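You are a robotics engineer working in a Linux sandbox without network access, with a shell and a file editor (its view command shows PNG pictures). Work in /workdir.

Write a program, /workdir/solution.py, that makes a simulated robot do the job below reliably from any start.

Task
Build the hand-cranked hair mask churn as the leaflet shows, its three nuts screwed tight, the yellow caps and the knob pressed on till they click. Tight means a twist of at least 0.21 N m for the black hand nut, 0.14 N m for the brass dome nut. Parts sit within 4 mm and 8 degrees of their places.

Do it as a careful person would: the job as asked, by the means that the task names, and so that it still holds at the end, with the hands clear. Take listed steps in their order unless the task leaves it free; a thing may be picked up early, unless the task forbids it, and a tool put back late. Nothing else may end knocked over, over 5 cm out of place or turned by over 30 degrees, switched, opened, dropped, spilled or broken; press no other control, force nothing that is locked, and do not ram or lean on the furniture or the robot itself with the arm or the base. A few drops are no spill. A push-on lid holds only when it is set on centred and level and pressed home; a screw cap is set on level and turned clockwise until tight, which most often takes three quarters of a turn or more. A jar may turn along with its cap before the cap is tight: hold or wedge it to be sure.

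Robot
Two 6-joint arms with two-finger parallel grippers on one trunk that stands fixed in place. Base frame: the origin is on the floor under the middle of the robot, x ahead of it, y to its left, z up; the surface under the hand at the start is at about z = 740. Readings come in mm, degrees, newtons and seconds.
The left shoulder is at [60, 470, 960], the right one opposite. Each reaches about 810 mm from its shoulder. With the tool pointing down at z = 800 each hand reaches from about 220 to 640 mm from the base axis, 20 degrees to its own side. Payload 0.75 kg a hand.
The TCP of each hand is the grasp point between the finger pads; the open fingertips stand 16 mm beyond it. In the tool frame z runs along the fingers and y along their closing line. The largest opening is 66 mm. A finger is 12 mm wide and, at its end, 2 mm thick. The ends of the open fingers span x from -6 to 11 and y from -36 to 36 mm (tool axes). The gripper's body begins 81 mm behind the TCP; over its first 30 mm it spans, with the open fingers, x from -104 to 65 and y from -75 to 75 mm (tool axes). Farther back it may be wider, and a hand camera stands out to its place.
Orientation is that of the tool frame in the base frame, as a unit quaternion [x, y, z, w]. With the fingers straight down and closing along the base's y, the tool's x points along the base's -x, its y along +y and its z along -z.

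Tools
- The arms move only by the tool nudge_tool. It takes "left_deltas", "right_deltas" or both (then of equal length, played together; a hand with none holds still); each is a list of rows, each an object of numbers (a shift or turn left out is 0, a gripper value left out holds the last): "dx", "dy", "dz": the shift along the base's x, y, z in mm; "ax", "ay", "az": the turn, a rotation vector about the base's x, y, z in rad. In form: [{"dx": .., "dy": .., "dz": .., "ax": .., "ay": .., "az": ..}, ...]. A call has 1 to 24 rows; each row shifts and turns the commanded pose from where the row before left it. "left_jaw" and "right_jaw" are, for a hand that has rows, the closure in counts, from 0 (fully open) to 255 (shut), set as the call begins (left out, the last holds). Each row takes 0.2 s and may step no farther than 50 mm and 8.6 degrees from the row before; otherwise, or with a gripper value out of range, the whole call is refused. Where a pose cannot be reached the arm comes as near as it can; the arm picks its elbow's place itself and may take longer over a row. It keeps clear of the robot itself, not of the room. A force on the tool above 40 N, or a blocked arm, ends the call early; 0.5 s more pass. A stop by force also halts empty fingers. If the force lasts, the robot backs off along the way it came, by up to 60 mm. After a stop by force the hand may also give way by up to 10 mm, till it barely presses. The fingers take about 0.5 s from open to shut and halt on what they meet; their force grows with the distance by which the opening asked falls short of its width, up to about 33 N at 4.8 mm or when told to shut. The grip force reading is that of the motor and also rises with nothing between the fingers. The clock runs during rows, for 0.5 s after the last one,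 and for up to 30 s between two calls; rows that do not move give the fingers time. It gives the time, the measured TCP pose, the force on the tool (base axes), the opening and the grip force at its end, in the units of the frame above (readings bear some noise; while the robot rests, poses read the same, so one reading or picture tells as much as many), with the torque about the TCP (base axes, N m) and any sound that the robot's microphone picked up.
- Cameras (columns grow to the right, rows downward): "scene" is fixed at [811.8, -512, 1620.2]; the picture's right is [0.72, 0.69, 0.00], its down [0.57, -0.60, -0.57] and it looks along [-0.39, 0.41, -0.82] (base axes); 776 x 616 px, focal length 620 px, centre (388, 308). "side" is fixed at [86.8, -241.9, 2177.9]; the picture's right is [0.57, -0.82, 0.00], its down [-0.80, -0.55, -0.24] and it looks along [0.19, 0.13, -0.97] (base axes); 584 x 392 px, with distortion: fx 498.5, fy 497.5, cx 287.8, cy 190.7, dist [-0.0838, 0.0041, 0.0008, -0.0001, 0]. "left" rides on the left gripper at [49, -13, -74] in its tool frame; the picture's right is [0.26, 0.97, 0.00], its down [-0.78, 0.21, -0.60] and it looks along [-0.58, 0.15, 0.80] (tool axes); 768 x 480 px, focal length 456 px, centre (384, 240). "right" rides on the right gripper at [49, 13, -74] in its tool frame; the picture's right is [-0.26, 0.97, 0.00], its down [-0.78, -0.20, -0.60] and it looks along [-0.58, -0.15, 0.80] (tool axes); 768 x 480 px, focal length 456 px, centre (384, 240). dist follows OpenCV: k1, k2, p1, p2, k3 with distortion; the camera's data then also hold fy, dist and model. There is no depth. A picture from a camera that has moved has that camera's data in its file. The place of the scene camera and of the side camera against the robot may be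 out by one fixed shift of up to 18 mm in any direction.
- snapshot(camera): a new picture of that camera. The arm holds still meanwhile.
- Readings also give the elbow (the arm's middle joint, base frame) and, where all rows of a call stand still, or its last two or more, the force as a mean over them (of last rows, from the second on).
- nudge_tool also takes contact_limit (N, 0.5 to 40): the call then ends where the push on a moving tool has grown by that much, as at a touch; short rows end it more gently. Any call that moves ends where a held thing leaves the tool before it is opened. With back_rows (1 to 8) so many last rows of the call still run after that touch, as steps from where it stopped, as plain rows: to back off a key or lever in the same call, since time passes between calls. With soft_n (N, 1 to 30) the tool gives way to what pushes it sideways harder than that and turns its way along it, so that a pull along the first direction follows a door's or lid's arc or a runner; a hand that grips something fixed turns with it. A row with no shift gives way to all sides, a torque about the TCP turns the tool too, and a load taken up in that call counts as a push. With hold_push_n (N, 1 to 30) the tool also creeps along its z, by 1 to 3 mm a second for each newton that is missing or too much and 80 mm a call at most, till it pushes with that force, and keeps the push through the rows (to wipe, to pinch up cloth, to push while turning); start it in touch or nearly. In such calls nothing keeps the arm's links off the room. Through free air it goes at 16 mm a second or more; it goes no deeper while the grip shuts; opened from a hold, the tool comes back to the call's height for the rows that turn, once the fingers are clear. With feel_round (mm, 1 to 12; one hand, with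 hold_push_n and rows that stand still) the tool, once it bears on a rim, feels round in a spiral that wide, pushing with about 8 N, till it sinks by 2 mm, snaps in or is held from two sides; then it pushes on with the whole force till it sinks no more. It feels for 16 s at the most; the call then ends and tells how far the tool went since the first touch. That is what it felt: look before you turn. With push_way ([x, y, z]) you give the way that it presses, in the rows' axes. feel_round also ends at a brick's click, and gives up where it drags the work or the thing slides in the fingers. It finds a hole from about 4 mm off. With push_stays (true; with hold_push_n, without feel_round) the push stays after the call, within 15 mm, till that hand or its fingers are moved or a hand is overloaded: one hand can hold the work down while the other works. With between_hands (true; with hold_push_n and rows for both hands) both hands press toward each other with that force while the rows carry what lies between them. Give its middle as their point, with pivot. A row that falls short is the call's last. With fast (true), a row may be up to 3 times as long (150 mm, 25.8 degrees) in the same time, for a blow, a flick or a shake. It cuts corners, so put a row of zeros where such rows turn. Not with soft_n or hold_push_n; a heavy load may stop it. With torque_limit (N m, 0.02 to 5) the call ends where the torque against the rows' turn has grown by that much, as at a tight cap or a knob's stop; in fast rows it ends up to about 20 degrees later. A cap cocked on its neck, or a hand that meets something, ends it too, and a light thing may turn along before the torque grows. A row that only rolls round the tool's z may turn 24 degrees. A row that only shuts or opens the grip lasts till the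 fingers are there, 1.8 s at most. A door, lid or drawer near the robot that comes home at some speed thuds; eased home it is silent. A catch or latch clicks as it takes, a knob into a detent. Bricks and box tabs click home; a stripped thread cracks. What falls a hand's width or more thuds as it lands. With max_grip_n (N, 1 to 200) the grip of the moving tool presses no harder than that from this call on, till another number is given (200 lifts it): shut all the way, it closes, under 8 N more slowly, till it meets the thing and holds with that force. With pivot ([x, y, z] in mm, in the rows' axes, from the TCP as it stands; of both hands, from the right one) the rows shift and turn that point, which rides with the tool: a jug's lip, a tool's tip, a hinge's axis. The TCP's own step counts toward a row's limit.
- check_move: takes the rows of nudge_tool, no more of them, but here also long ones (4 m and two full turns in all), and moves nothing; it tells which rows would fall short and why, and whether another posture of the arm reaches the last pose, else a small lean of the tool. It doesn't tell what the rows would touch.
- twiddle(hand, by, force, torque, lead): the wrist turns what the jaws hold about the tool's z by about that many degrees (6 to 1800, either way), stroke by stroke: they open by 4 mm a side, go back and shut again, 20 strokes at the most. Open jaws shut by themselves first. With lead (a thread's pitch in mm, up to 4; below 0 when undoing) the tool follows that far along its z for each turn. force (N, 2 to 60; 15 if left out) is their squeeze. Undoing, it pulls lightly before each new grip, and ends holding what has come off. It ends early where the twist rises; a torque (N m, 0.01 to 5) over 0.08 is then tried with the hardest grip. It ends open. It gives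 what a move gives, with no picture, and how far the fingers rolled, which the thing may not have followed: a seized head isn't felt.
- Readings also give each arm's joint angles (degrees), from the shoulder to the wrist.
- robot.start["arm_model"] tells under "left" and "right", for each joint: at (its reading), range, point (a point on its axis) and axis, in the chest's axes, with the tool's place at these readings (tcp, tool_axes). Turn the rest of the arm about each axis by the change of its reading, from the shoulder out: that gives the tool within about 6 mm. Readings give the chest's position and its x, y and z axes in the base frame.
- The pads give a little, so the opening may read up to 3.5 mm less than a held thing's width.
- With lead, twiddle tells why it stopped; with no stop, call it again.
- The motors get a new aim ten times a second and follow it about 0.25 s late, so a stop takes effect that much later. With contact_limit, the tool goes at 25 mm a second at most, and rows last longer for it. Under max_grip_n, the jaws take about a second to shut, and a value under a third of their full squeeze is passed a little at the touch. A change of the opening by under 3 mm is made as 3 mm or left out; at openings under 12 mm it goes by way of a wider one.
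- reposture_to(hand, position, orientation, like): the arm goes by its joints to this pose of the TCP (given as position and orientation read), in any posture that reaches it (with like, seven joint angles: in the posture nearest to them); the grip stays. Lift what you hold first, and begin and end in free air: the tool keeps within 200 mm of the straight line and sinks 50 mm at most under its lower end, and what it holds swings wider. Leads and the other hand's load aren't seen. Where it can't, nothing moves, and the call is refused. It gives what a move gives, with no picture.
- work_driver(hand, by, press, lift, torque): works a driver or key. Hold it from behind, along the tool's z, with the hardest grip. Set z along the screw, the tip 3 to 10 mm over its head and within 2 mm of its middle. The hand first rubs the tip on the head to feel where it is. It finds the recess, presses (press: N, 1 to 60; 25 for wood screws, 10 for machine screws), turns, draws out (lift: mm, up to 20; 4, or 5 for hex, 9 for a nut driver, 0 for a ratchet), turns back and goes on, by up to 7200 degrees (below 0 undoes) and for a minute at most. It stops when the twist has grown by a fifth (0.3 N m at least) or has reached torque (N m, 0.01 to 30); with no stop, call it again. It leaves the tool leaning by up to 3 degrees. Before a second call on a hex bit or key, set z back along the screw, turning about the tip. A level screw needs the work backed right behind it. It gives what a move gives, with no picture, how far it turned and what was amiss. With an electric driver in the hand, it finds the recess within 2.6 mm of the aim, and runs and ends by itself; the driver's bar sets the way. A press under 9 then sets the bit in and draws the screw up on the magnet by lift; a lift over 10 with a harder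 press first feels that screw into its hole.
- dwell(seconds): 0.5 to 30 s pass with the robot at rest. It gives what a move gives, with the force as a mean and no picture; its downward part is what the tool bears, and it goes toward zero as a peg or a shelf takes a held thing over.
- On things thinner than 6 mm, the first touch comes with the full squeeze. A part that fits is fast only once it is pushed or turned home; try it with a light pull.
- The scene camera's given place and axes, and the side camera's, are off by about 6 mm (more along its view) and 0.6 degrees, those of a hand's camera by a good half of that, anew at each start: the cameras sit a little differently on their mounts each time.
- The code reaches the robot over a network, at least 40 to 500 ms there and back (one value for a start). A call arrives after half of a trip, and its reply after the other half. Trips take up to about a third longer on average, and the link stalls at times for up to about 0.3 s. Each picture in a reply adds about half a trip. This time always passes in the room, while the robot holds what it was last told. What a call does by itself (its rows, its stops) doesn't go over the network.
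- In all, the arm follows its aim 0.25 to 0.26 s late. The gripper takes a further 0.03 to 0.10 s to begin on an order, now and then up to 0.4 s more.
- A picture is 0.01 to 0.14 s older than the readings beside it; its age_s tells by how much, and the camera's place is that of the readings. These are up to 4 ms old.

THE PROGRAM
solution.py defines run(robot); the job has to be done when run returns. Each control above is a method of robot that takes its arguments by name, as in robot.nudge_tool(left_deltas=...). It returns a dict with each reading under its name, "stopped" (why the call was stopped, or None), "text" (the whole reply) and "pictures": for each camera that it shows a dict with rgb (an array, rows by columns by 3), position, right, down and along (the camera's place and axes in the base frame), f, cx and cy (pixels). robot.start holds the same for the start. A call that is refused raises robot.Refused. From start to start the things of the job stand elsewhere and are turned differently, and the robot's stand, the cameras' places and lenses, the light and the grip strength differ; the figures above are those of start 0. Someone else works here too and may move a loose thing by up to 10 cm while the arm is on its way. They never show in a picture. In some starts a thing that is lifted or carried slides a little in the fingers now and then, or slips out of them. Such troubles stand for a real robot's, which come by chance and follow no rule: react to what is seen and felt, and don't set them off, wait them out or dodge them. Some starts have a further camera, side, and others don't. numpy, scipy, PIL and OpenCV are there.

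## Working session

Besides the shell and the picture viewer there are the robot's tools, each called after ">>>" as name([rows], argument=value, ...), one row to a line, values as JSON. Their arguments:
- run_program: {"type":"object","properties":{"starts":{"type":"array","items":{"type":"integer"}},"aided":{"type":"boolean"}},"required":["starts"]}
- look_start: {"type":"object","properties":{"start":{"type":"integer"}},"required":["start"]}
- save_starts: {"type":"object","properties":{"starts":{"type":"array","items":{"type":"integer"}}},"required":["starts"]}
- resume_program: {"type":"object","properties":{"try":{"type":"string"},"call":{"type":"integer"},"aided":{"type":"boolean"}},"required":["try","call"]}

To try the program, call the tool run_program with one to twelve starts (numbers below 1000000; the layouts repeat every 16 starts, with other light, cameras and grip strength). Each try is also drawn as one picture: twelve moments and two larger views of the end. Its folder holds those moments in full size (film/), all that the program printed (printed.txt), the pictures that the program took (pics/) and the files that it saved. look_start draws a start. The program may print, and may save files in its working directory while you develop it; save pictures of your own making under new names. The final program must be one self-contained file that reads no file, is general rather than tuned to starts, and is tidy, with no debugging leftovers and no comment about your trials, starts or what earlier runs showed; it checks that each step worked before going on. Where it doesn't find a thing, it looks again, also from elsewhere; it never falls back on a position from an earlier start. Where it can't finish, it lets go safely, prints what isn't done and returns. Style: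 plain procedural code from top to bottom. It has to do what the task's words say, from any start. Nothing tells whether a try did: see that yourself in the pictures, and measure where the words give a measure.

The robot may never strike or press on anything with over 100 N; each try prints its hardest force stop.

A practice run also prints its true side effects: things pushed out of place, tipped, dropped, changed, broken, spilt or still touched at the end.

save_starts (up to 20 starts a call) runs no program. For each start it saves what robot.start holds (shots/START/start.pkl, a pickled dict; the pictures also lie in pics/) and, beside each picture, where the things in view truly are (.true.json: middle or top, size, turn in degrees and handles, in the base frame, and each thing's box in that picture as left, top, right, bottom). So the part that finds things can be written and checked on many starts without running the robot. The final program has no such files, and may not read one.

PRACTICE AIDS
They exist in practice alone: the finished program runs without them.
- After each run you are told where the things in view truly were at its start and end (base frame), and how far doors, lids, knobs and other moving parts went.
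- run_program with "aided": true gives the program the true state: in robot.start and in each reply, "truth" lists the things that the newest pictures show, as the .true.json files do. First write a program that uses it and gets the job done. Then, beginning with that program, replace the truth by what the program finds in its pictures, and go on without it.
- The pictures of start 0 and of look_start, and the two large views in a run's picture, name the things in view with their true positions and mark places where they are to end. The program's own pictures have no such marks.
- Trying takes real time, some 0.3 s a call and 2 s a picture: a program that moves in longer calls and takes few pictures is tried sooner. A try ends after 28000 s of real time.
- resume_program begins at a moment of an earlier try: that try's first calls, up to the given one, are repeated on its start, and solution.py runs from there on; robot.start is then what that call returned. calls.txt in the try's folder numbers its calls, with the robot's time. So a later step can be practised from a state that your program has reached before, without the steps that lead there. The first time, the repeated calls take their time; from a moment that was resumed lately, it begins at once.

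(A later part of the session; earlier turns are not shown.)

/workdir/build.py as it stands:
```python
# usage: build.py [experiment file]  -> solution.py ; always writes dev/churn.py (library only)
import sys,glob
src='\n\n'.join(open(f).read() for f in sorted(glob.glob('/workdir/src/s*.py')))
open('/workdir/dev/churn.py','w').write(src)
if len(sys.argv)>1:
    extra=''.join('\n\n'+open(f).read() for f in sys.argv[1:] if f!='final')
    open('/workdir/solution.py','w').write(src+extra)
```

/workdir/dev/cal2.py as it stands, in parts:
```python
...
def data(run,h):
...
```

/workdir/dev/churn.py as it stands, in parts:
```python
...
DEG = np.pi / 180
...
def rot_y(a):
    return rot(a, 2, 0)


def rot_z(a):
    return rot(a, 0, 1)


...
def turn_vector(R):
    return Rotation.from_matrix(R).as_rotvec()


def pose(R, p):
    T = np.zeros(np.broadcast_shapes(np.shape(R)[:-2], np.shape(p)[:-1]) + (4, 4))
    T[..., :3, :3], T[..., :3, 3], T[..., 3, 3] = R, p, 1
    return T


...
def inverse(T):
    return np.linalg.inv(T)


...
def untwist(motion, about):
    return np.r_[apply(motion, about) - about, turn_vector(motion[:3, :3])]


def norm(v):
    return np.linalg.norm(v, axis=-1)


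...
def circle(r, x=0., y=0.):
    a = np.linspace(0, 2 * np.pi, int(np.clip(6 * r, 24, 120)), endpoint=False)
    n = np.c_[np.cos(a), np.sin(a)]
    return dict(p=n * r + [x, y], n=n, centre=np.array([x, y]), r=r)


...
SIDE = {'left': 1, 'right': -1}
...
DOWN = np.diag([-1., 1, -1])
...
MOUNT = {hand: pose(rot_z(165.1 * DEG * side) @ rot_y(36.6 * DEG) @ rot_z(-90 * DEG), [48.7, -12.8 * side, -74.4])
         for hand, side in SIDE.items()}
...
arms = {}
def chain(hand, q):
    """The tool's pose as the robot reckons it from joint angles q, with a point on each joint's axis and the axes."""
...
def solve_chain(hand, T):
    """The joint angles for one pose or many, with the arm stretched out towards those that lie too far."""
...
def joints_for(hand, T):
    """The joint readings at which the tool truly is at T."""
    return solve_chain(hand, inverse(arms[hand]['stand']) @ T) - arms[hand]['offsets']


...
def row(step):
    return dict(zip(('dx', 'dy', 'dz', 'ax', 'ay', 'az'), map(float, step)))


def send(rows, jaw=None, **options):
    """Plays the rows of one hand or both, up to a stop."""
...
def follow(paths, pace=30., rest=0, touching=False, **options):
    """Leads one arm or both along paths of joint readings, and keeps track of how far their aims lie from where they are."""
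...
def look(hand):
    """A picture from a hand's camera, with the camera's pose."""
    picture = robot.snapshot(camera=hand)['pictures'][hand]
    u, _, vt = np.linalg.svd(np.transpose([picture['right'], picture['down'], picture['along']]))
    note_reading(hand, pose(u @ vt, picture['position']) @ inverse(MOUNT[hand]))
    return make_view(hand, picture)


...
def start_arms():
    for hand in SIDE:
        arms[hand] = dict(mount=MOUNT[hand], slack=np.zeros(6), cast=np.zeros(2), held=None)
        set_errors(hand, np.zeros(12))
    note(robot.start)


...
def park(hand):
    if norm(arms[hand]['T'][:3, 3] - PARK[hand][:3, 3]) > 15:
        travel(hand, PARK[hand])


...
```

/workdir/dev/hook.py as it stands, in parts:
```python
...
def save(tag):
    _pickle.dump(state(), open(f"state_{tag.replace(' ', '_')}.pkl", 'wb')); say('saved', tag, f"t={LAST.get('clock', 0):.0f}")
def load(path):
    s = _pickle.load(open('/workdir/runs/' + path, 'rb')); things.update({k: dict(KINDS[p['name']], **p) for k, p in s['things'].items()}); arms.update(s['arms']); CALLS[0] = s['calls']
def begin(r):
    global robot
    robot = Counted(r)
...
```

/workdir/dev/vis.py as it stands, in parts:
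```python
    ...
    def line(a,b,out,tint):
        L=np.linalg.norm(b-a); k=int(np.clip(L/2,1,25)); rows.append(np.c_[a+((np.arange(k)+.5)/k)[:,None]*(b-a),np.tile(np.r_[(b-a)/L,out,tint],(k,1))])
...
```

>>> run_program(starts=[1,16])

```text
start 1: the program ran to its end; ended at 141 s after 113 calls; force stops 0; side effects: none; picture: runs/017_start1/film.png
truly, at the start (base frame, mm): churn base middle [493.0, 10.0, 808.0], turned -90.0 degrees; enamel pot middle [550.0, 232.0, 783.0], turned -90.0 degrees; pivot bar middle [435.0, 402.0, 768.0], turned -178.0 degrees; wire paddle middle [447.0, 187.0, 800.0], turned -49.0 degrees; black sleeve middle [408.0, 360.0, 789.0], turned -90.0 degrees; brass bush middle [369.0, 225.0, 755.0], turned 34.0 degrees; small gear middle [587.0, -359.0, 754.0], turned 159.0 degrees; wire paddle middle [615.0, 427.0, 792.0], turned -40.0 degrees; black sleeve middle [343.0, 360.0, 789.0], turned -90.0 degrees; brass bush middle [417.0, 298.0, 755.0], turned 119.0 degrees; small gear middle [457.0, -399.0, 752.0], turned -47.0 degrees; green bridge middle [353.0, 10.0, 791.0], turned -90.0 degrees; steel collar middle [484.0, -195.0, 752.0], turned 77.0 degrees; big gear middle [583.0, -204.0, 770.0], turned 151.0 degrees; crank arm middle [403.0, -195.0, 761.0], turned -90.0 degrees; yellow shaft cap middle [324.0, -403.0, 749.0], turned -4.0 degrees
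truly, at the end (base frame, mm): churn base middle [493.0, 10.0, 808.0], turned -90.0 degrees; enamel pot middle [550.0, 232.0, 783.0], turned -90.0 degrees; pivot bar middle [435.0, 402.0, 768.0], turned -178.0 degrees; wire paddle middle [447.0, 187.0, 800.0], turned -49.0 degrees; black sleeve middle [408.0, 360.0, 789.0], turned -90.0 degrees; brass bush middle [369.0, 225.0, 755.0], turned 34.0 degrees; small gear middle [587.0, -359.0, 754.0], turned 159.0 degrees; wire paddle middle [615.0, 427.0, 792.0], turned -40.0 degrees; black sleeve middle [343.0, 360.0, 789.0], turned -90.0 degrees; brass bush middle [417.0, 298.0, 755.0], turned 119.0 degrees; small gear middle [457.0, -399.0, 752.0], turned -47.0 degrees; green bridge middle [353.0, 10.0, 791.0], turned -90.0 degrees; steel collar middle [484.0, -195.0, 752.0], turned 77.0 degrees; big gear middle [583.0, -204.0, 770.0], turned 151.0 degrees; crank arm middle [403.0, -195.0, 761.0], turned -90.0 degrees; black hand nut middle [333.0, -139.0, 756.0], turned 95.0 degrees

start 16: the program ran to its end; ended at 148 s after 114 calls; force stops 0; side effects: none; picture: runs/017_start16/film.png
truly, at the start (base frame, mm): churn base middle [493.0, -90.0, 808.0], turned -90.0 degrees; enamel pot middle [550.0, 132.0, 783.0], turned -90.0 degrees; pivot bar middle [575.0, 382.0, 760.0], turned -171.0 degrees; wire paddle middle [428.0, 110.0, 800.0], turned -90.0 degrees; black sleeve middle [408.0, 260.0, 789.0], turned -90.0 degrees; brass bush middle [301.0, 92.0, 755.0], turned -146.0 degrees; small gear middle [595.0, -396.0, 754.0], turned 134.0 degrees; wire paddle middle [416.0, 389.0, 753.0], turned -169.0 degrees; black sleeve middle [343.0, 260.0, 789.0], turned -90.0 degrees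; brass bush middle [288.0, 185.0, 751.0], turned -28.0 degrees; small gear middle [486.0, -400.0, 754.0], turned -90.0 degrees; green bridge middle [353.0, -90.0, 791.0], turned -90.0 degrees; steel collar middle [291.0, -276.0, 749.0], turned 91.0 degrees; big gear middle [590.0, -310.0, 770.0], turned 84.0 degrees; crank arm middle [446.0, -306.0, 761.0], turned 177.0 degrees; yellow shaft cap middle [447.0, -510.0, 747.0], turned -101.0 degrees
truly, at the end (base frame, mm): churn base middle [493.0, -90.0, 808.0], turned -90.0 degrees; enamel pot middle [550.0, 132.0, 783.0], turned -90.0 degrees; pivot bar middle [575.0, 382.0, 760.0], turned -171.0 degrees; wire paddle middle [428.0, 110.0, 800.0], turned -90.0 degrees; black sleeve middle [408.0, 260.0, 789.0], turned -90.0 degrees; brass bush middle [301.0, 92.0, 755.0], turned -146.0 degrees; small gear middle [595.0, -396.0, 754.0], turned 134.0 degrees; wire paddle middle [416.0, 389.0, 753.0], turned -169.0 degrees; black sleeve middle [343.0, 260.0, 789.0], turned -90.0 degrees; brass bush middle [288.0, 185.0, 751.0], turned -28.0 degrees; small gear middle [486.0, -400.0, 754.0], turned -90.0 degrees; green bridge middle [353.0, -90.0, 791.0], turned -90.0 degrees; steel collar middle [291.0, -276.0, 749.0], turned 91.0 degrees; big gear middle [590.0, -310.0, 770.0], turned 84.0 degrees; crank arm middle [446.0, -306.0, 761.0], turned 177.0 degrees; yellow shaft cap middle [447.0, -510.0, 747.0], turned -101.0 degrees
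```

```bash
cd /workdir; export OMP_NUM_THREADS=1; cat > dev/t_servo.py <<'E'
from lib import *
im=np.full((1200,1500,3),255,np.uint8); r_=0
for run in ('017_start1','017_start16'):
    D=pickle.load(open(f'/workdir/runs/{run}/servo.pkl','rb'))
    for h in SIDE:
        A=np.array([solve_chain(h,d[h]['aim']) for d in D])/DEG; Q=np.array([d[h]['q'] for d in D])/DEG; S=A-Q; dQ=np.diff(Q,axis=0); dA=np.diff(A,axis=0)
        S0=(np.percentile(S,95,0)+np.percentile(S,5,0))/2
        print(run,h,'half band',(np.percentile(S,95,0)-np.percentile(S,5,0))/2,'centre',S0)
        for j in range(6):
            x0,y0=j*250+125,r_*300+150; cv2.line(im,(x0-120,y0),(x0+120,y0),(200,200,200)); cv2.line(im,(x0,y0-140),(x0,y0+140),(200,200,200))
            for k in range(len(dQ)):
                x=np.sign(dQ[k,j])*np.sqrt(abs(dQ[k,j]))*55; y=(S[k+1,j]-S0[j])*200
                cv2.circle(im,(int(x0+np.clip(x,-120,120)),int(y0-y)),2,(255,0,0) if D[k+1][h]['rest'] else (0,0,255),-1)
        r_+=1
Image.fromarray(im).save('/tmp/a.png')
E
cd dev; python3 t_servo.py
```

```text
017_start1 left half band [0.22 0.92 0.6  0.18 0.38 0.26] centre [-0.05 -0.78  0.26  0.09  0.15 -0.09]
017_start1 right half band [0.23 0.96 0.69 0.22 0.4  0.31] centre [-0.18 -0.78  0.45  0.11  0.33  0.09]
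017_start16 left half band [0.23 0.91 0.61 0.2  0.36 0.23] centre [-0.07 -0.99  0.66  0.06 -0.07 -0.15]
017_start16 right half band [0.27 0.96 0.68 0.18 0.39 0.26] centre [-0.17 -0.98  0.56  0.1   0.15 -0.24]
```

View /tmp/a.png

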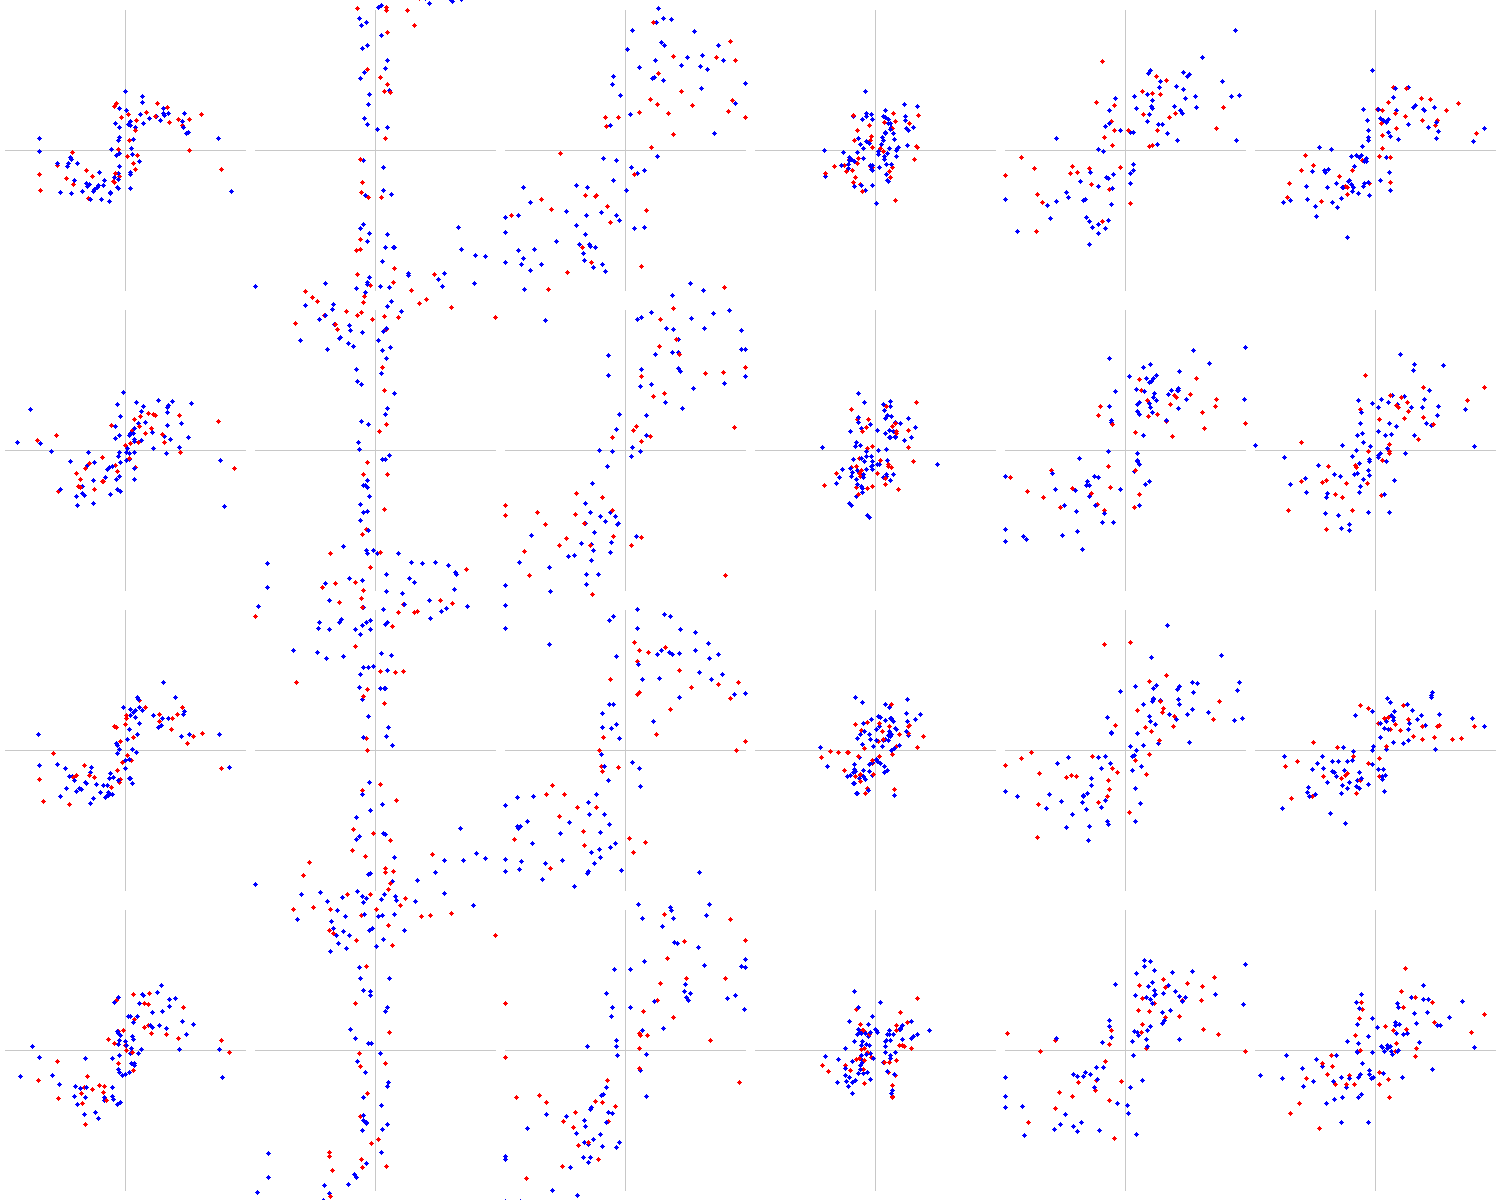

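```bash
cd /workdir; cat > dev/x17.py <<'E'
def run(r):
    begin(r); start_arms(); rng=np.random.default_rng(1); data=[]
    for h in SIDE: park(h)
    for x,y,z,yaw,tilt in ((320,400,900,15,5),(450,330,900,20,10),(590,400,880,5,15),(330,130,900,50,0),(450,110,920,45,30)):
        P={h:pose(rot_z(-s*yaw*DEG)@rot_y(-tilt*DEG)@DOWN,[x,y*s,z]) for h,s in SIDE.items()}
        follow({h:[joints_for(h,P[h])] for h in SIDE},rest=1)
        aim={h:chain(h,arms[h]['q'])[0] for h in SIDE}; Q={h:arms[h]['q'] for h in SIDE}
        for k in range(16):
            rows={}
            for h in SIDE:
                q=Q[h]+np.array([1,1,-1,1,1,1])*[-.9,-1.6,1.6,.9,-.9,-1.6,1.6,.9][k%8]*DEG*[1,1.2,1.3,1,1,1]; q=Q[h]+np.array([1,1,-1,1,1,1])*[-1.2,-1.7,1.2,1.7][k%4]*DEG
                T=chain(h,q)[0]; d=np.r_[T[:3,3]-aim[h][:3,3],turn_vector(T[:3,:3]@aim[h][:3,:3].T)]; aim[h]=T; n=4 if k%2==0 else 1; rows[h]=[row(d/n)]*n+[row([0])]*(k//8)
            rep=send(rows)
            data.append({h:dict(aim=aim[h],q=arms[h]['q'],F=rep[h+'_contact_force'],M=rep[h+'_moment'],stopped=rep['stopped']) for h in SIDE})
    _pickle.dump(data,open('servo.pkl','wb'))
E
python3 build.py dev/hook.py dev/x17.py
```

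```text
(no output)
```

>>> run_program(starts=[1])

```text
start 1: the program ran to its end; ended at 122 s after 87 calls; force stops 0; side effects: none; picture: runs/018_start1/film.png
truly, at the start (base frame, mm): churn base middle [493.0, 10.0, 808.0], turned -90.0 degrees; enamel pot middle [550.0, 232.0, 783.0], turned -90.0 degrees; pivot bar middle [435.0, 402.0, 768.0], turned -178.0 degrees; wire paddle middle [447.0, 187.0, 800.0], turned -49.0 degrees; black sleeve middle [408.0, 360.0, 789.0], turned -90.0 degrees; brass bush middle [369.0, 225.0, 755.0], turned 34.0 degrees; small gear middle [587.0, -359.0, 754.0], turned 159.0 degrees; wire paddle middle [615.0, 427.0, 792.0], turned -40.0 degrees; black sleeve middle [343.0, 360.0, 789.0], turned -90.0 degrees; brass bush middle [417.0, 298.0, 755.0], turned 119.0 degrees; small gear middle [457.0, -399.0, 752.0], turned -47.0 degrees; green bridge middle [353.0, 10.0, 791.0], turned -90.0 degrees; steel collar middle [484.0, -195.0, 752.0], turned 77.0 degrees; big gear middle [583.0, -204.0, 770.0], turned 151.0 degrees; crank arm middle [403.0, -195.0, 761.0], turned -90.0 degrees; yellow shaft cap middle [324.0, -403.0, 749.0], turned -4.0 degrees
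truly, at the end (base frame, mm): churn base middle [493.0, 10.0, 808.0], turned -90.0 degrees; enamel pot middle [550.0, 232.0, 783.0], turned -90.0 degrees; pivot bar middle [435.0, 402.0, 768.0], turned -178.0 degrees; wire paddle middle [447.0, 187.0, 800.0], turned -49.0 degrees; black sleeve middle [408.0, 360.0, 789.0], turned -90.0 degrees; brass bush middle [369.0, 225.0, 755.0], turned 34.0 degrees; small gear middle [587.0, -359.0, 754.0], turned 159.0 degrees; wire paddle middle [615.0, 427.0, 792.0], turned -40.0 degrees; black sleeve middle [343.0, 360.0, 789.0], turned -90.0 degrees; brass bush middle [417.0, 298.0, 755.0], turned 119.0 degrees; small gear middle [457.0, -399.0, 752.0], turned -47.0 degrees; green bridge middle [353.0, 10.0, 791.0], turned -90.0 degrees; steel collar middle [484.0, -195.0, 752.0], turned 77.0 degrees; big gear middle [583.0, -204.0, 770.0], turned 151.0 degrees; crank arm middle [403.0, -195.0, 761.0], turned -90.0 degrees; black hand nut middle [333.0, -139.0, 756.0], turned 95.0 degrees
```

```bash
cd /workdir/dev; export OMP_NUM_THREADS=1; python3 - <<'E'
from lib import *
D=pickle.load(open('/workdir/runs/018_start1/servo.pkl','rb'))
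for h in SIDE:
  for p in range(5):
    d=D[p*16:p*16+16]; A=np.array([solve_chain(h,x[h]['aim']) for x in d])/DEG; Q=np.array([x[h]['q'] for x in d])/DEG; S=(A-Q)*[1,1,-1,1,1,1]; k=np.arange(16)
    T,pts,_=chain(h,Q.mean(0)*DEG)
    print(h,'r',round(norm((pts[3]-pts[0])[:2])),round(norm((pts[3]-pts[2])[:2])),'big',(S[k%4==2].mean(0)-S[(k%4==0)&(k>0)].mean(0))/2,'small',(S[k%4==3].mean(0)-S[k%4==1].mean(0))/2,'sd',(S[k%4==3].std(0)+S[k%4==1].std(0))/2)
E
```

```text
left r 252 246 big [0.12 0.51 0.47 0.19 0.33 0.08] small [0.18 0.48 0.42 0.17 0.29 0.06] sd [0.19 0.15 0.13 0.14 0.16 0.3 ]
left r 385 261 big [0.16 0.74 0.38 0.22 0.28 0.11] small [0.12 0.75 0.43 0.29 0.33 0.07] sd [0.05 0.06 0.07 0.09 0.09 0.22]
left r 486 276 big [0.09 0.94 0.46 0.21 0.27 0.  ] small [0.2  0.88 0.42 0.01 0.24 0.17] sd [0.09 0.13 0.25 0.18 0.26 0.25]
left r 433 276 big [0.06 0.73 0.32 0.3  0.16 0.05] small [ 0.09  0.76  0.37  0.31  0.2  -0.02] sd [0.06 0.06 0.07 0.13 0.11 0.17]
left r 434 270 big [ 0.1   0.86  0.46  0.31  0.31 -0.04] small [ 0.1   0.84  0.4   0.4   0.28 -0.09] sd [0.05 0.08 0.19 0.2  0.3  0.26]
right r 251 246 big [0.04 0.45 0.5  0.3  0.31 0.01] small [0.05 0.52 0.52 0.28 0.32 0.02] sd [0.12 0.07 0.03 0.21 0.07 0.27]
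right r 384 261 big [0.12 0.74 0.5  0.25 0.3  0.15] small [ 0.03  0.7   0.39  0.35  0.19 -0.24] sd [0.08 0.1  0.16 0.16 0.18 0.08]
right r 486 276 big [ 0.04  0.83  0.39  0.29  0.17 -0.  ] small [ 0.07  0.8   0.37  0.24  0.19 -0.01] sd [0.05 0.1  0.12 0.14 0.12 0.15]
right r 434 276 big [0.09 0.78 0.5  0.19 0.26 0.04] small [0.06 0.72 0.49 0.29 0.25 0.15] sd [0.04 0.1  0.14 0.06 0.18 0.14]
right r 433 270 big [ 0.02  0.79  0.47  0.37  0.27 -0.19] small [0.11 0.81 0.57 0.15 0.5  0.14] sd [0.07 0.06 0.1  0.22 0.1  0.22]
```

```bash
cd /workdir/dev; export OMP_NUM_THREADS=1; python3 - <<'E'
from lib import *
D=pickle.load(open('/workdir/runs/018_start1/servo.pkl','rb'))
for h,p in (('left',2),('right',3)):
    d=D[p*16:p*16+16]
    for k in sorted(range(16),key=lambda k:k%4):
        T=chain(h,d[k][h]['q'])[0]; A=d[k][h]['aim']
        print(h[0],k,T[:3,3]-A[:3,3],turn_vector(T[:3,:3]@A[:3,:3].T)/DEG,(solve_chain(h,A)-d[k][h]['q'])/DEG,np.array(d[k][h]['F']),np.array(d[k][h]['M']))
E
grep -n "" /workdir/runs/018_start1/calls.txt | sed -n 20,22p | cut -c1-700
```

```text
l 0 [ 1.68  3.36 -7.71] [-0.03  0.73  0.31] [-0.45 -1.19  0.61  0.22 -0.13 -0.23] [ 4.8  0.7 -1.3] [ 0.05  0.   -0.05]
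l 4 [  1.28   2.46 -12.71] [ 0.28  1.52 -0.01] [-0.3  -2.    1.13  0.05 -0.68 -0.34] [ 6.8 -0.4 -2.4] [ 0.06  0.08 -0.03]
l 8 [  0.58   2.26 -13.31] [0.22 1.19 0.34] [-0.23 -1.74  0.49 -0.08  0.04  0.15] [ 9.  -1.  -1.1] [ 0.04  0.16 -0.05]
l 12 [  0.98   1.36 -13.11] [0.1  1.19 0.32] [-0.18 -1.81  0.66  0.05 -0.04  0.13] [ 8.6 -1.4 -1.8] [ 0.08  0.12 -0.01]
l 1 [  1.66   3.75 -12.03] [0.05 1.15 0.17] [-0.51 -1.74  0.74  0.27 -0.15 -0.46] [ 8.3 -1.3 -1.3] [ 0.08  0.17 -0.04]
l 5 [  1.16   1.85 -13.03] [0.51 1.49 0.34] [-0.1  -2.01  1.08 -0.4  -0.62  0.41] [ 8.7 -1.  -0.9] [0.   0.19 0.  ]
l 9 [  1.06   2.75 -12.93] [0.04 1.26 0.28] [-0.38 -1.79  0.67  0.23 -0.13 -0.2 ] [ 8.7 -0.7 -1. ] [ 0.    0.14 -0.01]
l 13 [  0.76   3.05 -12.83] [0.18 1.37 0.18] [-0.37 -1.79  0.71  0.12 -0.3  -0.25] [ 8.1 -0.3 -0.8] [0.03 0.16 0.01]
l 2 [ 0.46 -0.15 -0.05] [-0.42 -0.06  0.07] [-0.15 -0.03  0.03  0.52  0.11 -0.28] [-6.7  0.7 -0.7] [-0.09 -0.16  0.02]
l 6 [ 0.36 -0.45 -0.65] [-0.44 -0.17  0.18] [-0.1   0.   -0.16  0.47  0.39 -0.09] [-5.7  0.3  0. ] [-0.05 -0.12  0.02]
l 10 [ 0.06 -1.45 -0.65] [-0.46 -0.18  0.29] [ 0.02  0.03 -0.22  0.42  0.41  0.18] [-6.3  0.8  0. ] [-0.09 -0.18  0.05]
l 14 [-0.24 -1.25 -0.05] [-0.33 -0.18  0.19] [ 0.05  0.13 -0.27  0.29  0.35  0.15] [-5.4  1.5  0.1] [-0.07 -0.06  0.01]
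l 3 [ 0.72 -1.13 -0.18] [-0.2   0.03 -0.01] [ 0.04 -0.17  0.28  0.23 -0.12 -0.07] [-6.7  0.3  0. ] [-0.05 -0.18  0.02]
l 7 [ 0.62 -0.83 -0.98] [-0.11  0.02  0.23] [ 0.06 -0.22  0.19  0.05  0.    0.28] [-5.  -0.1  0.6] [-0.07 -0.01  0.03]
l 11 [-0.08 -1.23 -0.78] [-0.11  0.02  0.23] [ 0.12 -0.08 -0.01  0.04  0.06  0.34] [-6.6  0.8  0.2] [-0.1  -0.19  0.02]
l 15 [-0.48 -0.53 -0.98] [-0.12 -0.33  0.22] [ 0.05  0.19 -0.59  0.01  0.73  0.31] [-5.7  0.  -0.1] [-0.07 -0.15  0.01]
r 0 [-2.4   0.21 -0.47] [ 0.01  0.33 -0.12] [-0.14  0.08 -0.22 -0.28 -0.07 -0.15] [ 4.9  6.7 -0.4] [-0.1   0.14 -0.02]
r 4 [-1.4  -0.89 -0.77] [-0.2   0.49 -0.02] [ 0.05 -0.06 -0.06 -0.28 -0.34  0.14] [ 4.4  6.3 -0.4] [-0.11  0.17 -0.03]
r 8 [-2.1  -0.19 -0.27] [-0.3   0.18 -0.12] [-0.22  0.03 -0.1   0.06 -0.29 -0.37] [ 3.8  4.9 -0.6] [-0.12  0.06 -0.04]
r 12 [-1.5   0.21 -0.77] [-0.04  0.43 -0.12] [-0.03 -0.1   0.01 -0.33 -0.22 -0.01] [4.  5.7 0. ] [-0.11  0.16 -0.01]
r 1 [-2.04  0.31 -0.39] [-0.07  0.49 -0.33] [-0.09 -0.07  0.04 -0.35 -0.35 -0.27] [ 4.3  5.7 -0.2] [-0.11  0.17 -0.05]
r 5 [-1.94 -0.29 -0.09] [ 0.13  0.33 -0.27] [-0.02  0.18 -0.29 -0.36 -0.01 -0.15] [ 3.8  6.2 -1. ] [-0.07  0.16 -0.04]
r 9 [-1.64  0.01  0.31] [ 0.03  0.29 -0.43] [-0.06  0.1  -0.09 -0.25 -0.19 -0.39] [ 4.8  6.1 -0.4] [-0.09  0.17 -0.01]
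r 13 [-1.74  0.11  0.01] [-0.23  0.55 -0.33] [-0.06 -0.14  0.23 -0.29 -0.62 -0.27] [ 4.2  6.7 -0.4] [-0.08  0.15 -0.02]
r 2 [-0.86 -3.58  6.62] [ 0.41 -0.54  0.04] [ 0.11  1.48 -0.96  0.2   0.14  0.08] [-4.  -5.  -1.2] [ 0.09 -0.16 -0.01]
r 6 [-0.26 -3.78  6.62] [ 0.56 -0.6  -0.06] [ 0.21  1.54 -1.06  0.14  0.32  0.1 ] [-3.6 -4.3 -1.3] [ 0.1  -0.17  0.02]
r 10 [-1.36 -3.28  6.42] [ 0.3  -0.59 -0.06] [-0.01  1.44 -0.95  0.31  0.11 -0.19] [-3.3 -4.7 -1.1] [ 0.13 -0.17  0.03]
r 14 [-1.16 -3.78  6.52] [ 0.56 -0.6  -0.06] [ 0.12  1.62 -1.22  0.14  0.4   0.01] [-3.6 -5.5 -1. ] [ 0.12 -0.15  0.02]
r 3 [-1.38 -3.24  6.19] [ 0.24 -0.59 -0.13] [-0.04  1.4  -0.94  0.35  0.1  -0.3 ] [-4.4 -5.4 -1. ] [ 0.07 -0.13  0.02]
r 7 [-0.88 -3.44  6.69] [ 0.51 -0.6   0.12] [ 0.1   1.54 -1.05  0.19  0.27  0.15] [-3.5 -6.  -1.5] [ 0.11 -0.14  0.07]
r 11 [-0.58 -3.64  6.29] [ 0.25 -0.59  0.12] [ 0.08  1.38 -0.88  0.35  0.06  0.07] [-4.3 -5.1 -1. ] [ 0.12 -0.18  0.04]
r 15 [-0.78 -3.64  6.19] [ 0.51 -0.6   0.12] [ 0.12  1.52 -1.13  0.19  0.36  0.18] [-4.  -4.8 -0.5] [ 0.12 -0.16  0.04]
20:20 34.3 s nudge_tool
21:21 35.7 s nudge_tool
22:22 36.7 s nudge_tool
```

```bash
cd /workdir; cat > dev/x17.py <<'E'
def run(r):
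    begin(r); start_arms(); data=[]
    for h in SIDE: park(h)
    for x,y,z,yaw,tilt in ((450,330,900,20,10),(450,110,920,45,30)):
        P={h:pose(rot_z(-s*yaw*DEG)@rot_y(-tilt*DEG)@DOWN,[x,y*s,z]) for h,s in SIDE.items()}
        follow({h:[joints_for(h,P[h])] for h in SIDE},rest=1)
        aim={h:chain(h,arms[h]['q'])[0] for h in SIDE}; Q={h:arms[h]['q'] for h in SIDE}
        for k in range(16):
            rows={}
            for h in SIDE:
                q=Q[h]+np.array([1,1,-1,1,1,1])*[-1.2,-1.7,1.2,1.7][k%4]*DEG
                T=chain(h,q)[0]; d=np.r_[T[:3,3]-aim[h][:3,3],turn_vector(T[:3,:3]@aim[h][:3,:3].T)]; aim[h]=T; n=4 if k%2==0 else 1; rows[h]=[row(d/n)]*n+[row([0])]*(k//8)
            rep=send(rows)
            data.append({h:dict(aim=aim[h],q=arms[h]['q'],J=rep[h+'_joint angles'],E=rep[h+'_elbow'],o=rep[h+'_orientation']) for h in SIDE})
            if k%2: look('right'); data[-1]['cam']=arms['right']['q']
    _pickle.dump(data,open('servo.pkl','wb'))
E
python3 build.py dev/hook.py dev/x17.py
```

```text
(no output)
```

>>> run_program(starts=[1])

```text
start 1: the program ran to its end; ended at 58 s after 52 calls; force stops 0; side effects: none; picture: runs/019_start1/film.png
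truly, at the start (base frame, mm): churn base middle [493.0, 10.0, 808.0], turned -90.0 degrees; enamel pot middle [550.0, 232.0, 783.0], turned -90.0 degrees; pivot bar middle [435.0, 402.0, 768.0], turned -178.0 degrees; wire paddle middle [447.0, 187.0, 800.0], turned -49.0 degrees; black sleeve middle [408.0, 360.0, 789.0], turned -90.0 degrees; brass bush middle [369.0, 225.0, 755.0], turned 34.0 degrees; small gear middle [587.0, -359.0, 754.0], turned 159.0 degrees; wire paddle middle [615.0, 427.0, 792.0], turned -40.0 degrees; black sleeve middle [343.0, 360.0, 789.0], turned -90.0 degrees; brass bush middle [417.0, 298.0, 755.0], turned 119.0 degrees; small gear middle [457.0, -399.0, 752.0], turned -47.0 degrees; green bridge middle [353.0, 10.0, 791.0], turned -90.0 degrees; steel collar middle [484.0, -195.0, 752.0], turned 77.0 degrees; big gear middle [583.0, -204.0, 770.0], turned 151.0 degrees; crank arm middle [403.0, -195.0, 761.0], turned -90.0 degrees; yellow shaft cap middle [324.0, -403.0, 749.0], turned -4.0 degrees
truly, at the end (base frame, mm): churn base middle [493.0, 10.0, 808.0], turned -90.0 degrees; enamel pot middle [550.0, 232.0, 783.0], turned -90.0 degrees; pivot bar middle [435.0, 402.0, 768.0], turned -178.0 degrees; wire paddle middle [447.0, 187.0, 800.0], turned -49.0 degrees; black sleeve middle [408.0, 360.0, 789.0], turned -90.0 degrees; brass bush middle [369.0, 225.0, 755.0], turned 34.0 degrees; small gear middle [587.0, -359.0, 754.0], turned 159.0 degrees; wire paddle middle [615.0, 427.0, 792.0], turned -40.0 degrees; black sleeve middle [343.0, 360.0, 789.0], turned -90.0 degrees; brass bush middle [417.0, 298.0, 755.0], turned 119.0 degrees; small gear middle [457.0, -399.0, 752.0], turned -47.0 degrees; green bridge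 middle [353.0, 10.0, 791.0], turned -90.0 degrees; steel collar middle [484.0, -195.0, 752.0], turned 77.0 degrees; big gear middle [583.0, -204.0, 770.0], turned 151.0 degrees; crank arm middle [403.0, -195.0, 761.0], turned -90.0 degrees; black hand nut middle [333.0, -139.0, 756.0], turned 95.0 degrees
```

```bash
cd /workdir/dev; export OMP_NUM_THREADS=1; cat kin.py | head -30; python3 - <<'E'
from lib import *
D=pickle.load(open('/workdir/runs/019_start1/servo.pkl','rb'))
for h,p in (('right',1),):
    d=D[p*16:p*16+16]
    for k in sorted(range(16),key=lambda k:k%4):
        A=d[k][h]['aim']
        print(h[0],k,d[k][h]['q']/DEG,np.array(d[k][h]['J']),d[k][h]['E'],(d[k]['cam']-d[k][h]['q'])/DEG if 'cam' in d[k] else '')
print(D[0]['left'])
E
```

```text
import numpy as np, pickle
from scipy.spatial.transform import Rotation as Rot
IDX=[0,1,3,4,5,6]
SH={'left':np.array([60,470,960.]),'right':np.array([60,-470,960.])}
SG={'left':np.array([-1,1,1,-1,1,-1.]),'right':np.ones(6)}
def rotv(v): return Rot.from_rotvec(v).as_matrix()
def Rz(a): c,s=np.cos(a),np.sin(a); return np.array([[c,-s,0],[s,c,0],[0,0,1.]])
def Ry(a): c,s=np.cos(a),np.sin(a); return np.array([[c,0,s],[0,1,0],[-s,0,c]])
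def Rx(a): c,s=np.cos(a),np.sin(a); return np.array([[1,0,0],[0,c,-s],[0,s,c]])
def HT(R,p):
    T=np.eye(4); T[:3,:3]=R; T[:3,3]=p; return T
UP=np.array([59.55,0,300.]); LU=np.linalg.norm(UP); AU=np.arctan2(59.55,300); LF=300.; LH=199.8
def fk(h,q,full=False):
    R0=Rz(q[0]); R1=R0@Ry(q[1]); e=SH[h]+R1@UP; R2=R1@Ry(q[2]); w=e+R2[:,2]*LF
    R3=R2@Rz(q[3]); R4=R3@Ry(q[4]); R5=R4@Rz(q[5]); T=HT(R5,w+R5[:,2]*LH)
    if full: return T,np.array([SH[h],SH[h],e,w,w,w]),np.array([[0,0,1],R0[:,1],R0[:,1],R2[:,2],R3[:,1],R4[:,2]])
    return T
def jac(h,q):
    T,p,a=fk(h,q,True); return np.vstack([np.cross(a,T[:3,3]-p).T,a.T])
def ik(h,T):
    w=T[:3,3]-T[:3,2]*LH-SH[h]; q0=np.arctan2(w[1],w[0]); r=np.hypot(w[0],w[1]); d=np.linalg.norm(w)
    c=(d*d-LU*LU-LF*LF)/(2*LU*LF)
    if abs(c)>1: return None
    b=np.arccos(c); q1=np.arctan2(r,w[2])-np.arctan2(LF*np.sin(b),LU+LF*c)-AU; q2=b+AU
    M=(Rz(q0)@Ry(q1+q2)).T@T[:3,:3]
    return np.array([q0,q1,q2,np.arctan2(M[1,2],M[0,2]),np.arccos(np.clip(M[2,2],-1,1)),np.arctan2(M[2,1],-M[2,0])])
def pose(r,h): return HT(Rot.from_quat(r[h+'_orientation']).as_matrix(),r[h+'_position'])
def joints(r,h): return np.radians(np.array(r[h+'_joint angles'])[IDX])*SG[h]
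DOWN=np.diag([-1.,1,-1])
r 0 [41.11 20.72 94.75  2.19 34.46 -6.06] [41.1 20.7  0.  94.8  2.1 34.4 -6. ] [181.9, -364.1, 1219.1] 
r 4 [40.99 21.11 95.04  2.07 34.04 -5.69] [40.9 21.1  0.  95.1  2.3 34.  -6.1] [183.9, -363.0, 1218.1] 
r 8 [41.13 21.21 94.89  1.76 34.12 -5.34] [41.1 21.3  0.  94.8  1.9 34.2 -5.6] [184.2, -362.1, 1218.0] 
r 12 [40.83 21.2  94.78  2.31 34.32 -6.12] [40.9 21.2  0.  94.7  2.3 34.4 -6.2] [184.1, -363.0, 1217.9] 
r 1 [40.55 20.62 95.49  2.02 33.58 -6.57] [40.6 20.6  0.  95.5  2.  33.6 -6.6] [183.0, -364.8, 1220.0] [-0.12 -0.1   0.17  0.1  -0.16 -0.14]
r 5 [40.54 20.34 96.03  1.47 33.21 -6.47] [40.6 20.4  0.  95.9  1.2 33.4 -6.2] [182.0, -366.0, 1220.0] [-0.1  -0.01  0.1   0.   -0.08 -0.06]
r 9 [40.69 20.73 95.47  0.93 33.57 -5.8 ] [40.7 20.8  0.  95.4  1.  33.7 -6. ] [182.9, -364.1, 1219.1] [-0.18 -0.05  0.12  0.31 -0.07 -0.37]
r 13 [40.65 20.8  95.1   1.25 33.94 -6.17] [40.7 20.8  0.  95.1  1.2 34.  -6.1] [183.1, -364.2, 1219.0] [-0.11 -0.13  0.24  0.08 -0.16 -0.07]
r 2 [43.44 21.73 93.85  3.55 35.74 -2.94] [43.4 21.8  0.  93.8  3.6 35.9 -3.1] [181.0, -356.1, 1217.1] 
r 6 [43.35 21.81 93.51  3.48 36.27 -2.8 ] [43.3 21.8  0.  93.6  3.7 36.2 -3.2] [180.9, -355.9, 1215.9] 
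r 10 [43.12 21.87 93.61  4.18 36.   -3.4 ] [43.1 21.9  0.  93.5  4.2 36.1 -3.5] [181.9, -356.0, 1216.1] 
r 14 [43.07 21.83 93.72  4.05 35.85 -3.52] [43.1 21.9  0.  93.6  4.  35.9 -3.5] [182.1, -356.0, 1216.1] 
r 3 [43.83 22.22 93.28  4.35 36.42 -3.01] [43.8 22.3  0.  93.2  4.4 36.5 -3.1] [182.1, -353.0, 1215.0] [-0.16 -0.06  0.16  0.24 -0.14 -0.2 ]
r 7 [43.73 22.29 93.08  4.59 36.63 -3.09] [43.8 22.3  0.  93.1  4.4 36.7 -2.9] [182.0, -353.1, 1215.0] [-0.05 -0.06  0.18  0.03 -0.14  0.02]
r 11 [43.65 22.35 93.12  4.52 36.4  -2.92] [43.6 22.4  0.  93.1  4.6 36.4 -3.1] [183.0, -352.8, 1215.3] [-0.14 -0.13  0.26  0.23 -0.27 -0.25]
r 15 [43.59 22.46 92.99  4.61 36.44 -3.14] [43.6 22.5  0.  93.   4.7 36.5 -3.3] [182.9, -353.1, 1214.2] [-0.14 -0.13  0.26  0.28 -0.2  -0.25]
{'aim': array([[ -0.93,   0.34,   0.15, 442.35],
       [  0.33,   0.94,  -0.09, 320.05],
       [ -0.17,  -0.03,  -0.98, 897.84],
       [  0.  ,   0.  ,   0.  ,   1.  ]]), 'q': array([-0.36,  0.21,  1.9 , -0.04,  0.87,  0.01]), 'J': [20.6, 12.0, 0.0, 108.6, 2.0, 49.9, -0.4], 'E': [173.0, 427.0, 1240.9], 'o': [0.172, 0.981, -0.029, 0.08]}
```

```bash
cd /workdir/dev; export OMP_NUM_THREADS=1; python3 - <<'E'
from lib import *
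for s in (0,1,2,3,7,9):
    S=pickle.load(open(f'/workdir/shots/{s}/start.pkl','rb'))
    for h in SIDE:
        p=S['pictures'][h]; u,_,vt=np.linalg.svd(np.transpose([p['right'],p['down'],p['along']])); T=pose(Rotation.from_quat(S[h+'_orientation']).as_matrix(),S[h+'_position'])
        E=inverse(T)@pose(u@vt,p['position'])@inverse(MOUNT[h]); print(s,h,E[:3,3],turn_vector(E[:3,:3])/DEG,p['position'],p['right'],p['f'])
D=pickle.load(open('/workdir/runs/019_start1/servo.pkl','rb'))
E=np.array([untwist(inverse(chain('right',d['right']['q'])[0])@chain('right',d['cam'])[0],np.zeros(3)) for d in D if 'cam' in d]); E[:,3:]/=DEG; print(E.mean(0),E.std(0))
E
```

```text
0 left [-0.44 -1.27 -0.17] [ 0.07  0.13 -0.01] [ 291.4   82.9 1119.5] [-0.25  0.97  0.01] 455.9
0 right [-0.14  1.06  0.26] [ 0.05  0.12 -0.15] [ 349.5 -269.6 1097.3] [ 0.25  0.97 -0.01] 455.9
1 left [ 0.45  1.09 -0.35] [-0.09  0.02  0.15] [ 274.6  131.1 1094.8] [-0.25  0.97  0.02] 455.9
1 right [-0.24 -0.94  0.36] [-0.02  0.01  0.08] [ 280.2 -116.6 1058.7] [ 0.25  0.97 -0.01] 455.9
2 left [-0.56 -0.88 -0.3 ] [-0.09 -0.03  0.07] [ 319.4  184.9 1092.1] [-0.25  0.97  0.01] 455.9
2 right [-0.43  1.08  0.67] [ 0.02 -0.05 -0.  ] [ 292.6  -75.1 1083.2] [ 0.25  0.97 -0.01] 455.9
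3 left [-0.39  0.98 -0.2 ] [0.01 0.03 0.01] [ 362.1  266.3 1076.6] [-0.26  0.97  0.01] 455.9
3 right [ 0.39 -1.07  0.35] [ 0.11 -0.09 -0.07] [ 225.4  -77.3 1147.8] [ 0.25  0.97 -0.01] 455.9
7 left [-0.31 -1.18  0.  ] [0.02 0.02 0.14] [ 294.3   71.5 1111.8] [-0.25  0.97  0.02] 455.9
7 right [-0.66  0.82  0.27] [ 0.12 -0.05  0.09] [ 261.8 -155.8 1163. ] [ 0.25  0.97 -0.01] 455.9
9 left [ 0.12  0.67 -0.33] [-0.02  0.02  0.02] [ 281.8  110.8 1078.2] [-0.25  0.97  0.01] 455.9
9 right [-0.28 -1.11  0.28] [ 0.05 -0.05 -0.07] [ 252.9 -173.5 1166.9] [ 0.25  0.97 -0.01] 455.9
[ 0.32 -0.98  0.12 -0.05 -0.04  0.05] [0.22 0.26 0.28 0.06 0.08 0.04]
```

```bash
cd /workdir/dev; export OMP_NUM_THREADS=1; python3 - <<'E'
from lib import *
E=[]
for s in range(16):
    S=pickle.load(open(f'/workdir/shots/{s}/start.pkl','rb'))
    for h,sd in SIDE.items():
        q=np.delete(S[h+'_joint angles'],2)*DEG*[-sd,1,1,-sd,1,-sd]; T=pose(Rotation.from_quat(S[h+'_orientation']).as_matrix(),S[h+'_position']); E.append(untwist(chain(h,q)[0]@inverse(T),T[:3,3]))
E=np.array(E); E[:,3:]/=DEG; print(E.mean(0),E.std(0))
for run in ('017_start1','017_start16'):
    D=pickle.load(open(f'/workdir/runs/{run}/servo.pkl','rb'))
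    for h in SIDE:
        S=np.array([solve_chain(h,d[h]['aim'])-d[h]['q'] for d in D])/DEG; tau=[]
        for d in D:
            T,p,a=chain(h,d[h]['q']); tau.append(np.cross(a,T[:3,3]-p)@d[h]['F']/1000+a@d[h]['M'])
        tau=np.array(tau); k=[np.polyfit(tau[:,j],S[:,j],1) for j in range(6)]
        print(run,h,'deg/Nm',np.array([x[0] for x in k]),'res',np.array([np.std(S[:,j]-np.polyval(k[j],tau[:,j])) for j in range(6)]),'tau band',np.percentile(np.abs(tau),85,0),'mean',tau.mean(0))
E
```

```text
[-0.05 -0.07  0.04 -0.01  0.06 -0.01] [0.23 0.19 0.26 0.05 0.06 0.06]
017_start1 left deg/Nm [-0.17 -0.17 -0.24 -0.22  0.09  2.39] res [0.15 0.68 0.2  0.12 0.23 0.17] tau band [0.39 0.85 1.94 0.12 1.39 0.03] mean [-0.    0.27  0.02  0.   -0.1  -0.  ]
017_start1 right deg/Nm [-0.12  0.02 -0.25 -0.3   0.08  2.6 ] res [0.14 0.67 0.2  0.14 0.25 0.19] tau band [0.41 1.08 2.25 0.15 1.53 0.04] mean [-0.    0.33  0.02 -0.01 -0.14 -0.  ]
017_start16 left deg/Nm [-0.21 -0.03 -0.24 -0.14  0.1   2.53] res [0.15 0.66 0.2  0.12 0.22 0.14] tau band [0.47 0.93 2.02 0.17 1.37 0.03] mean [ 0.05  0.23  0.04  0.02 -0.06  0.  ]
017_start16 right deg/Nm [-0.25 -0.16 -0.26 -0.14  0.08  3.24] res [0.16 0.66 0.21 0.11 0.23 0.15] tau band [0.34 0.92 1.87 0.12 1.35 0.03] mean [-0.04  0.3   0.02 -0.02 -0.13 -0.  ]
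```

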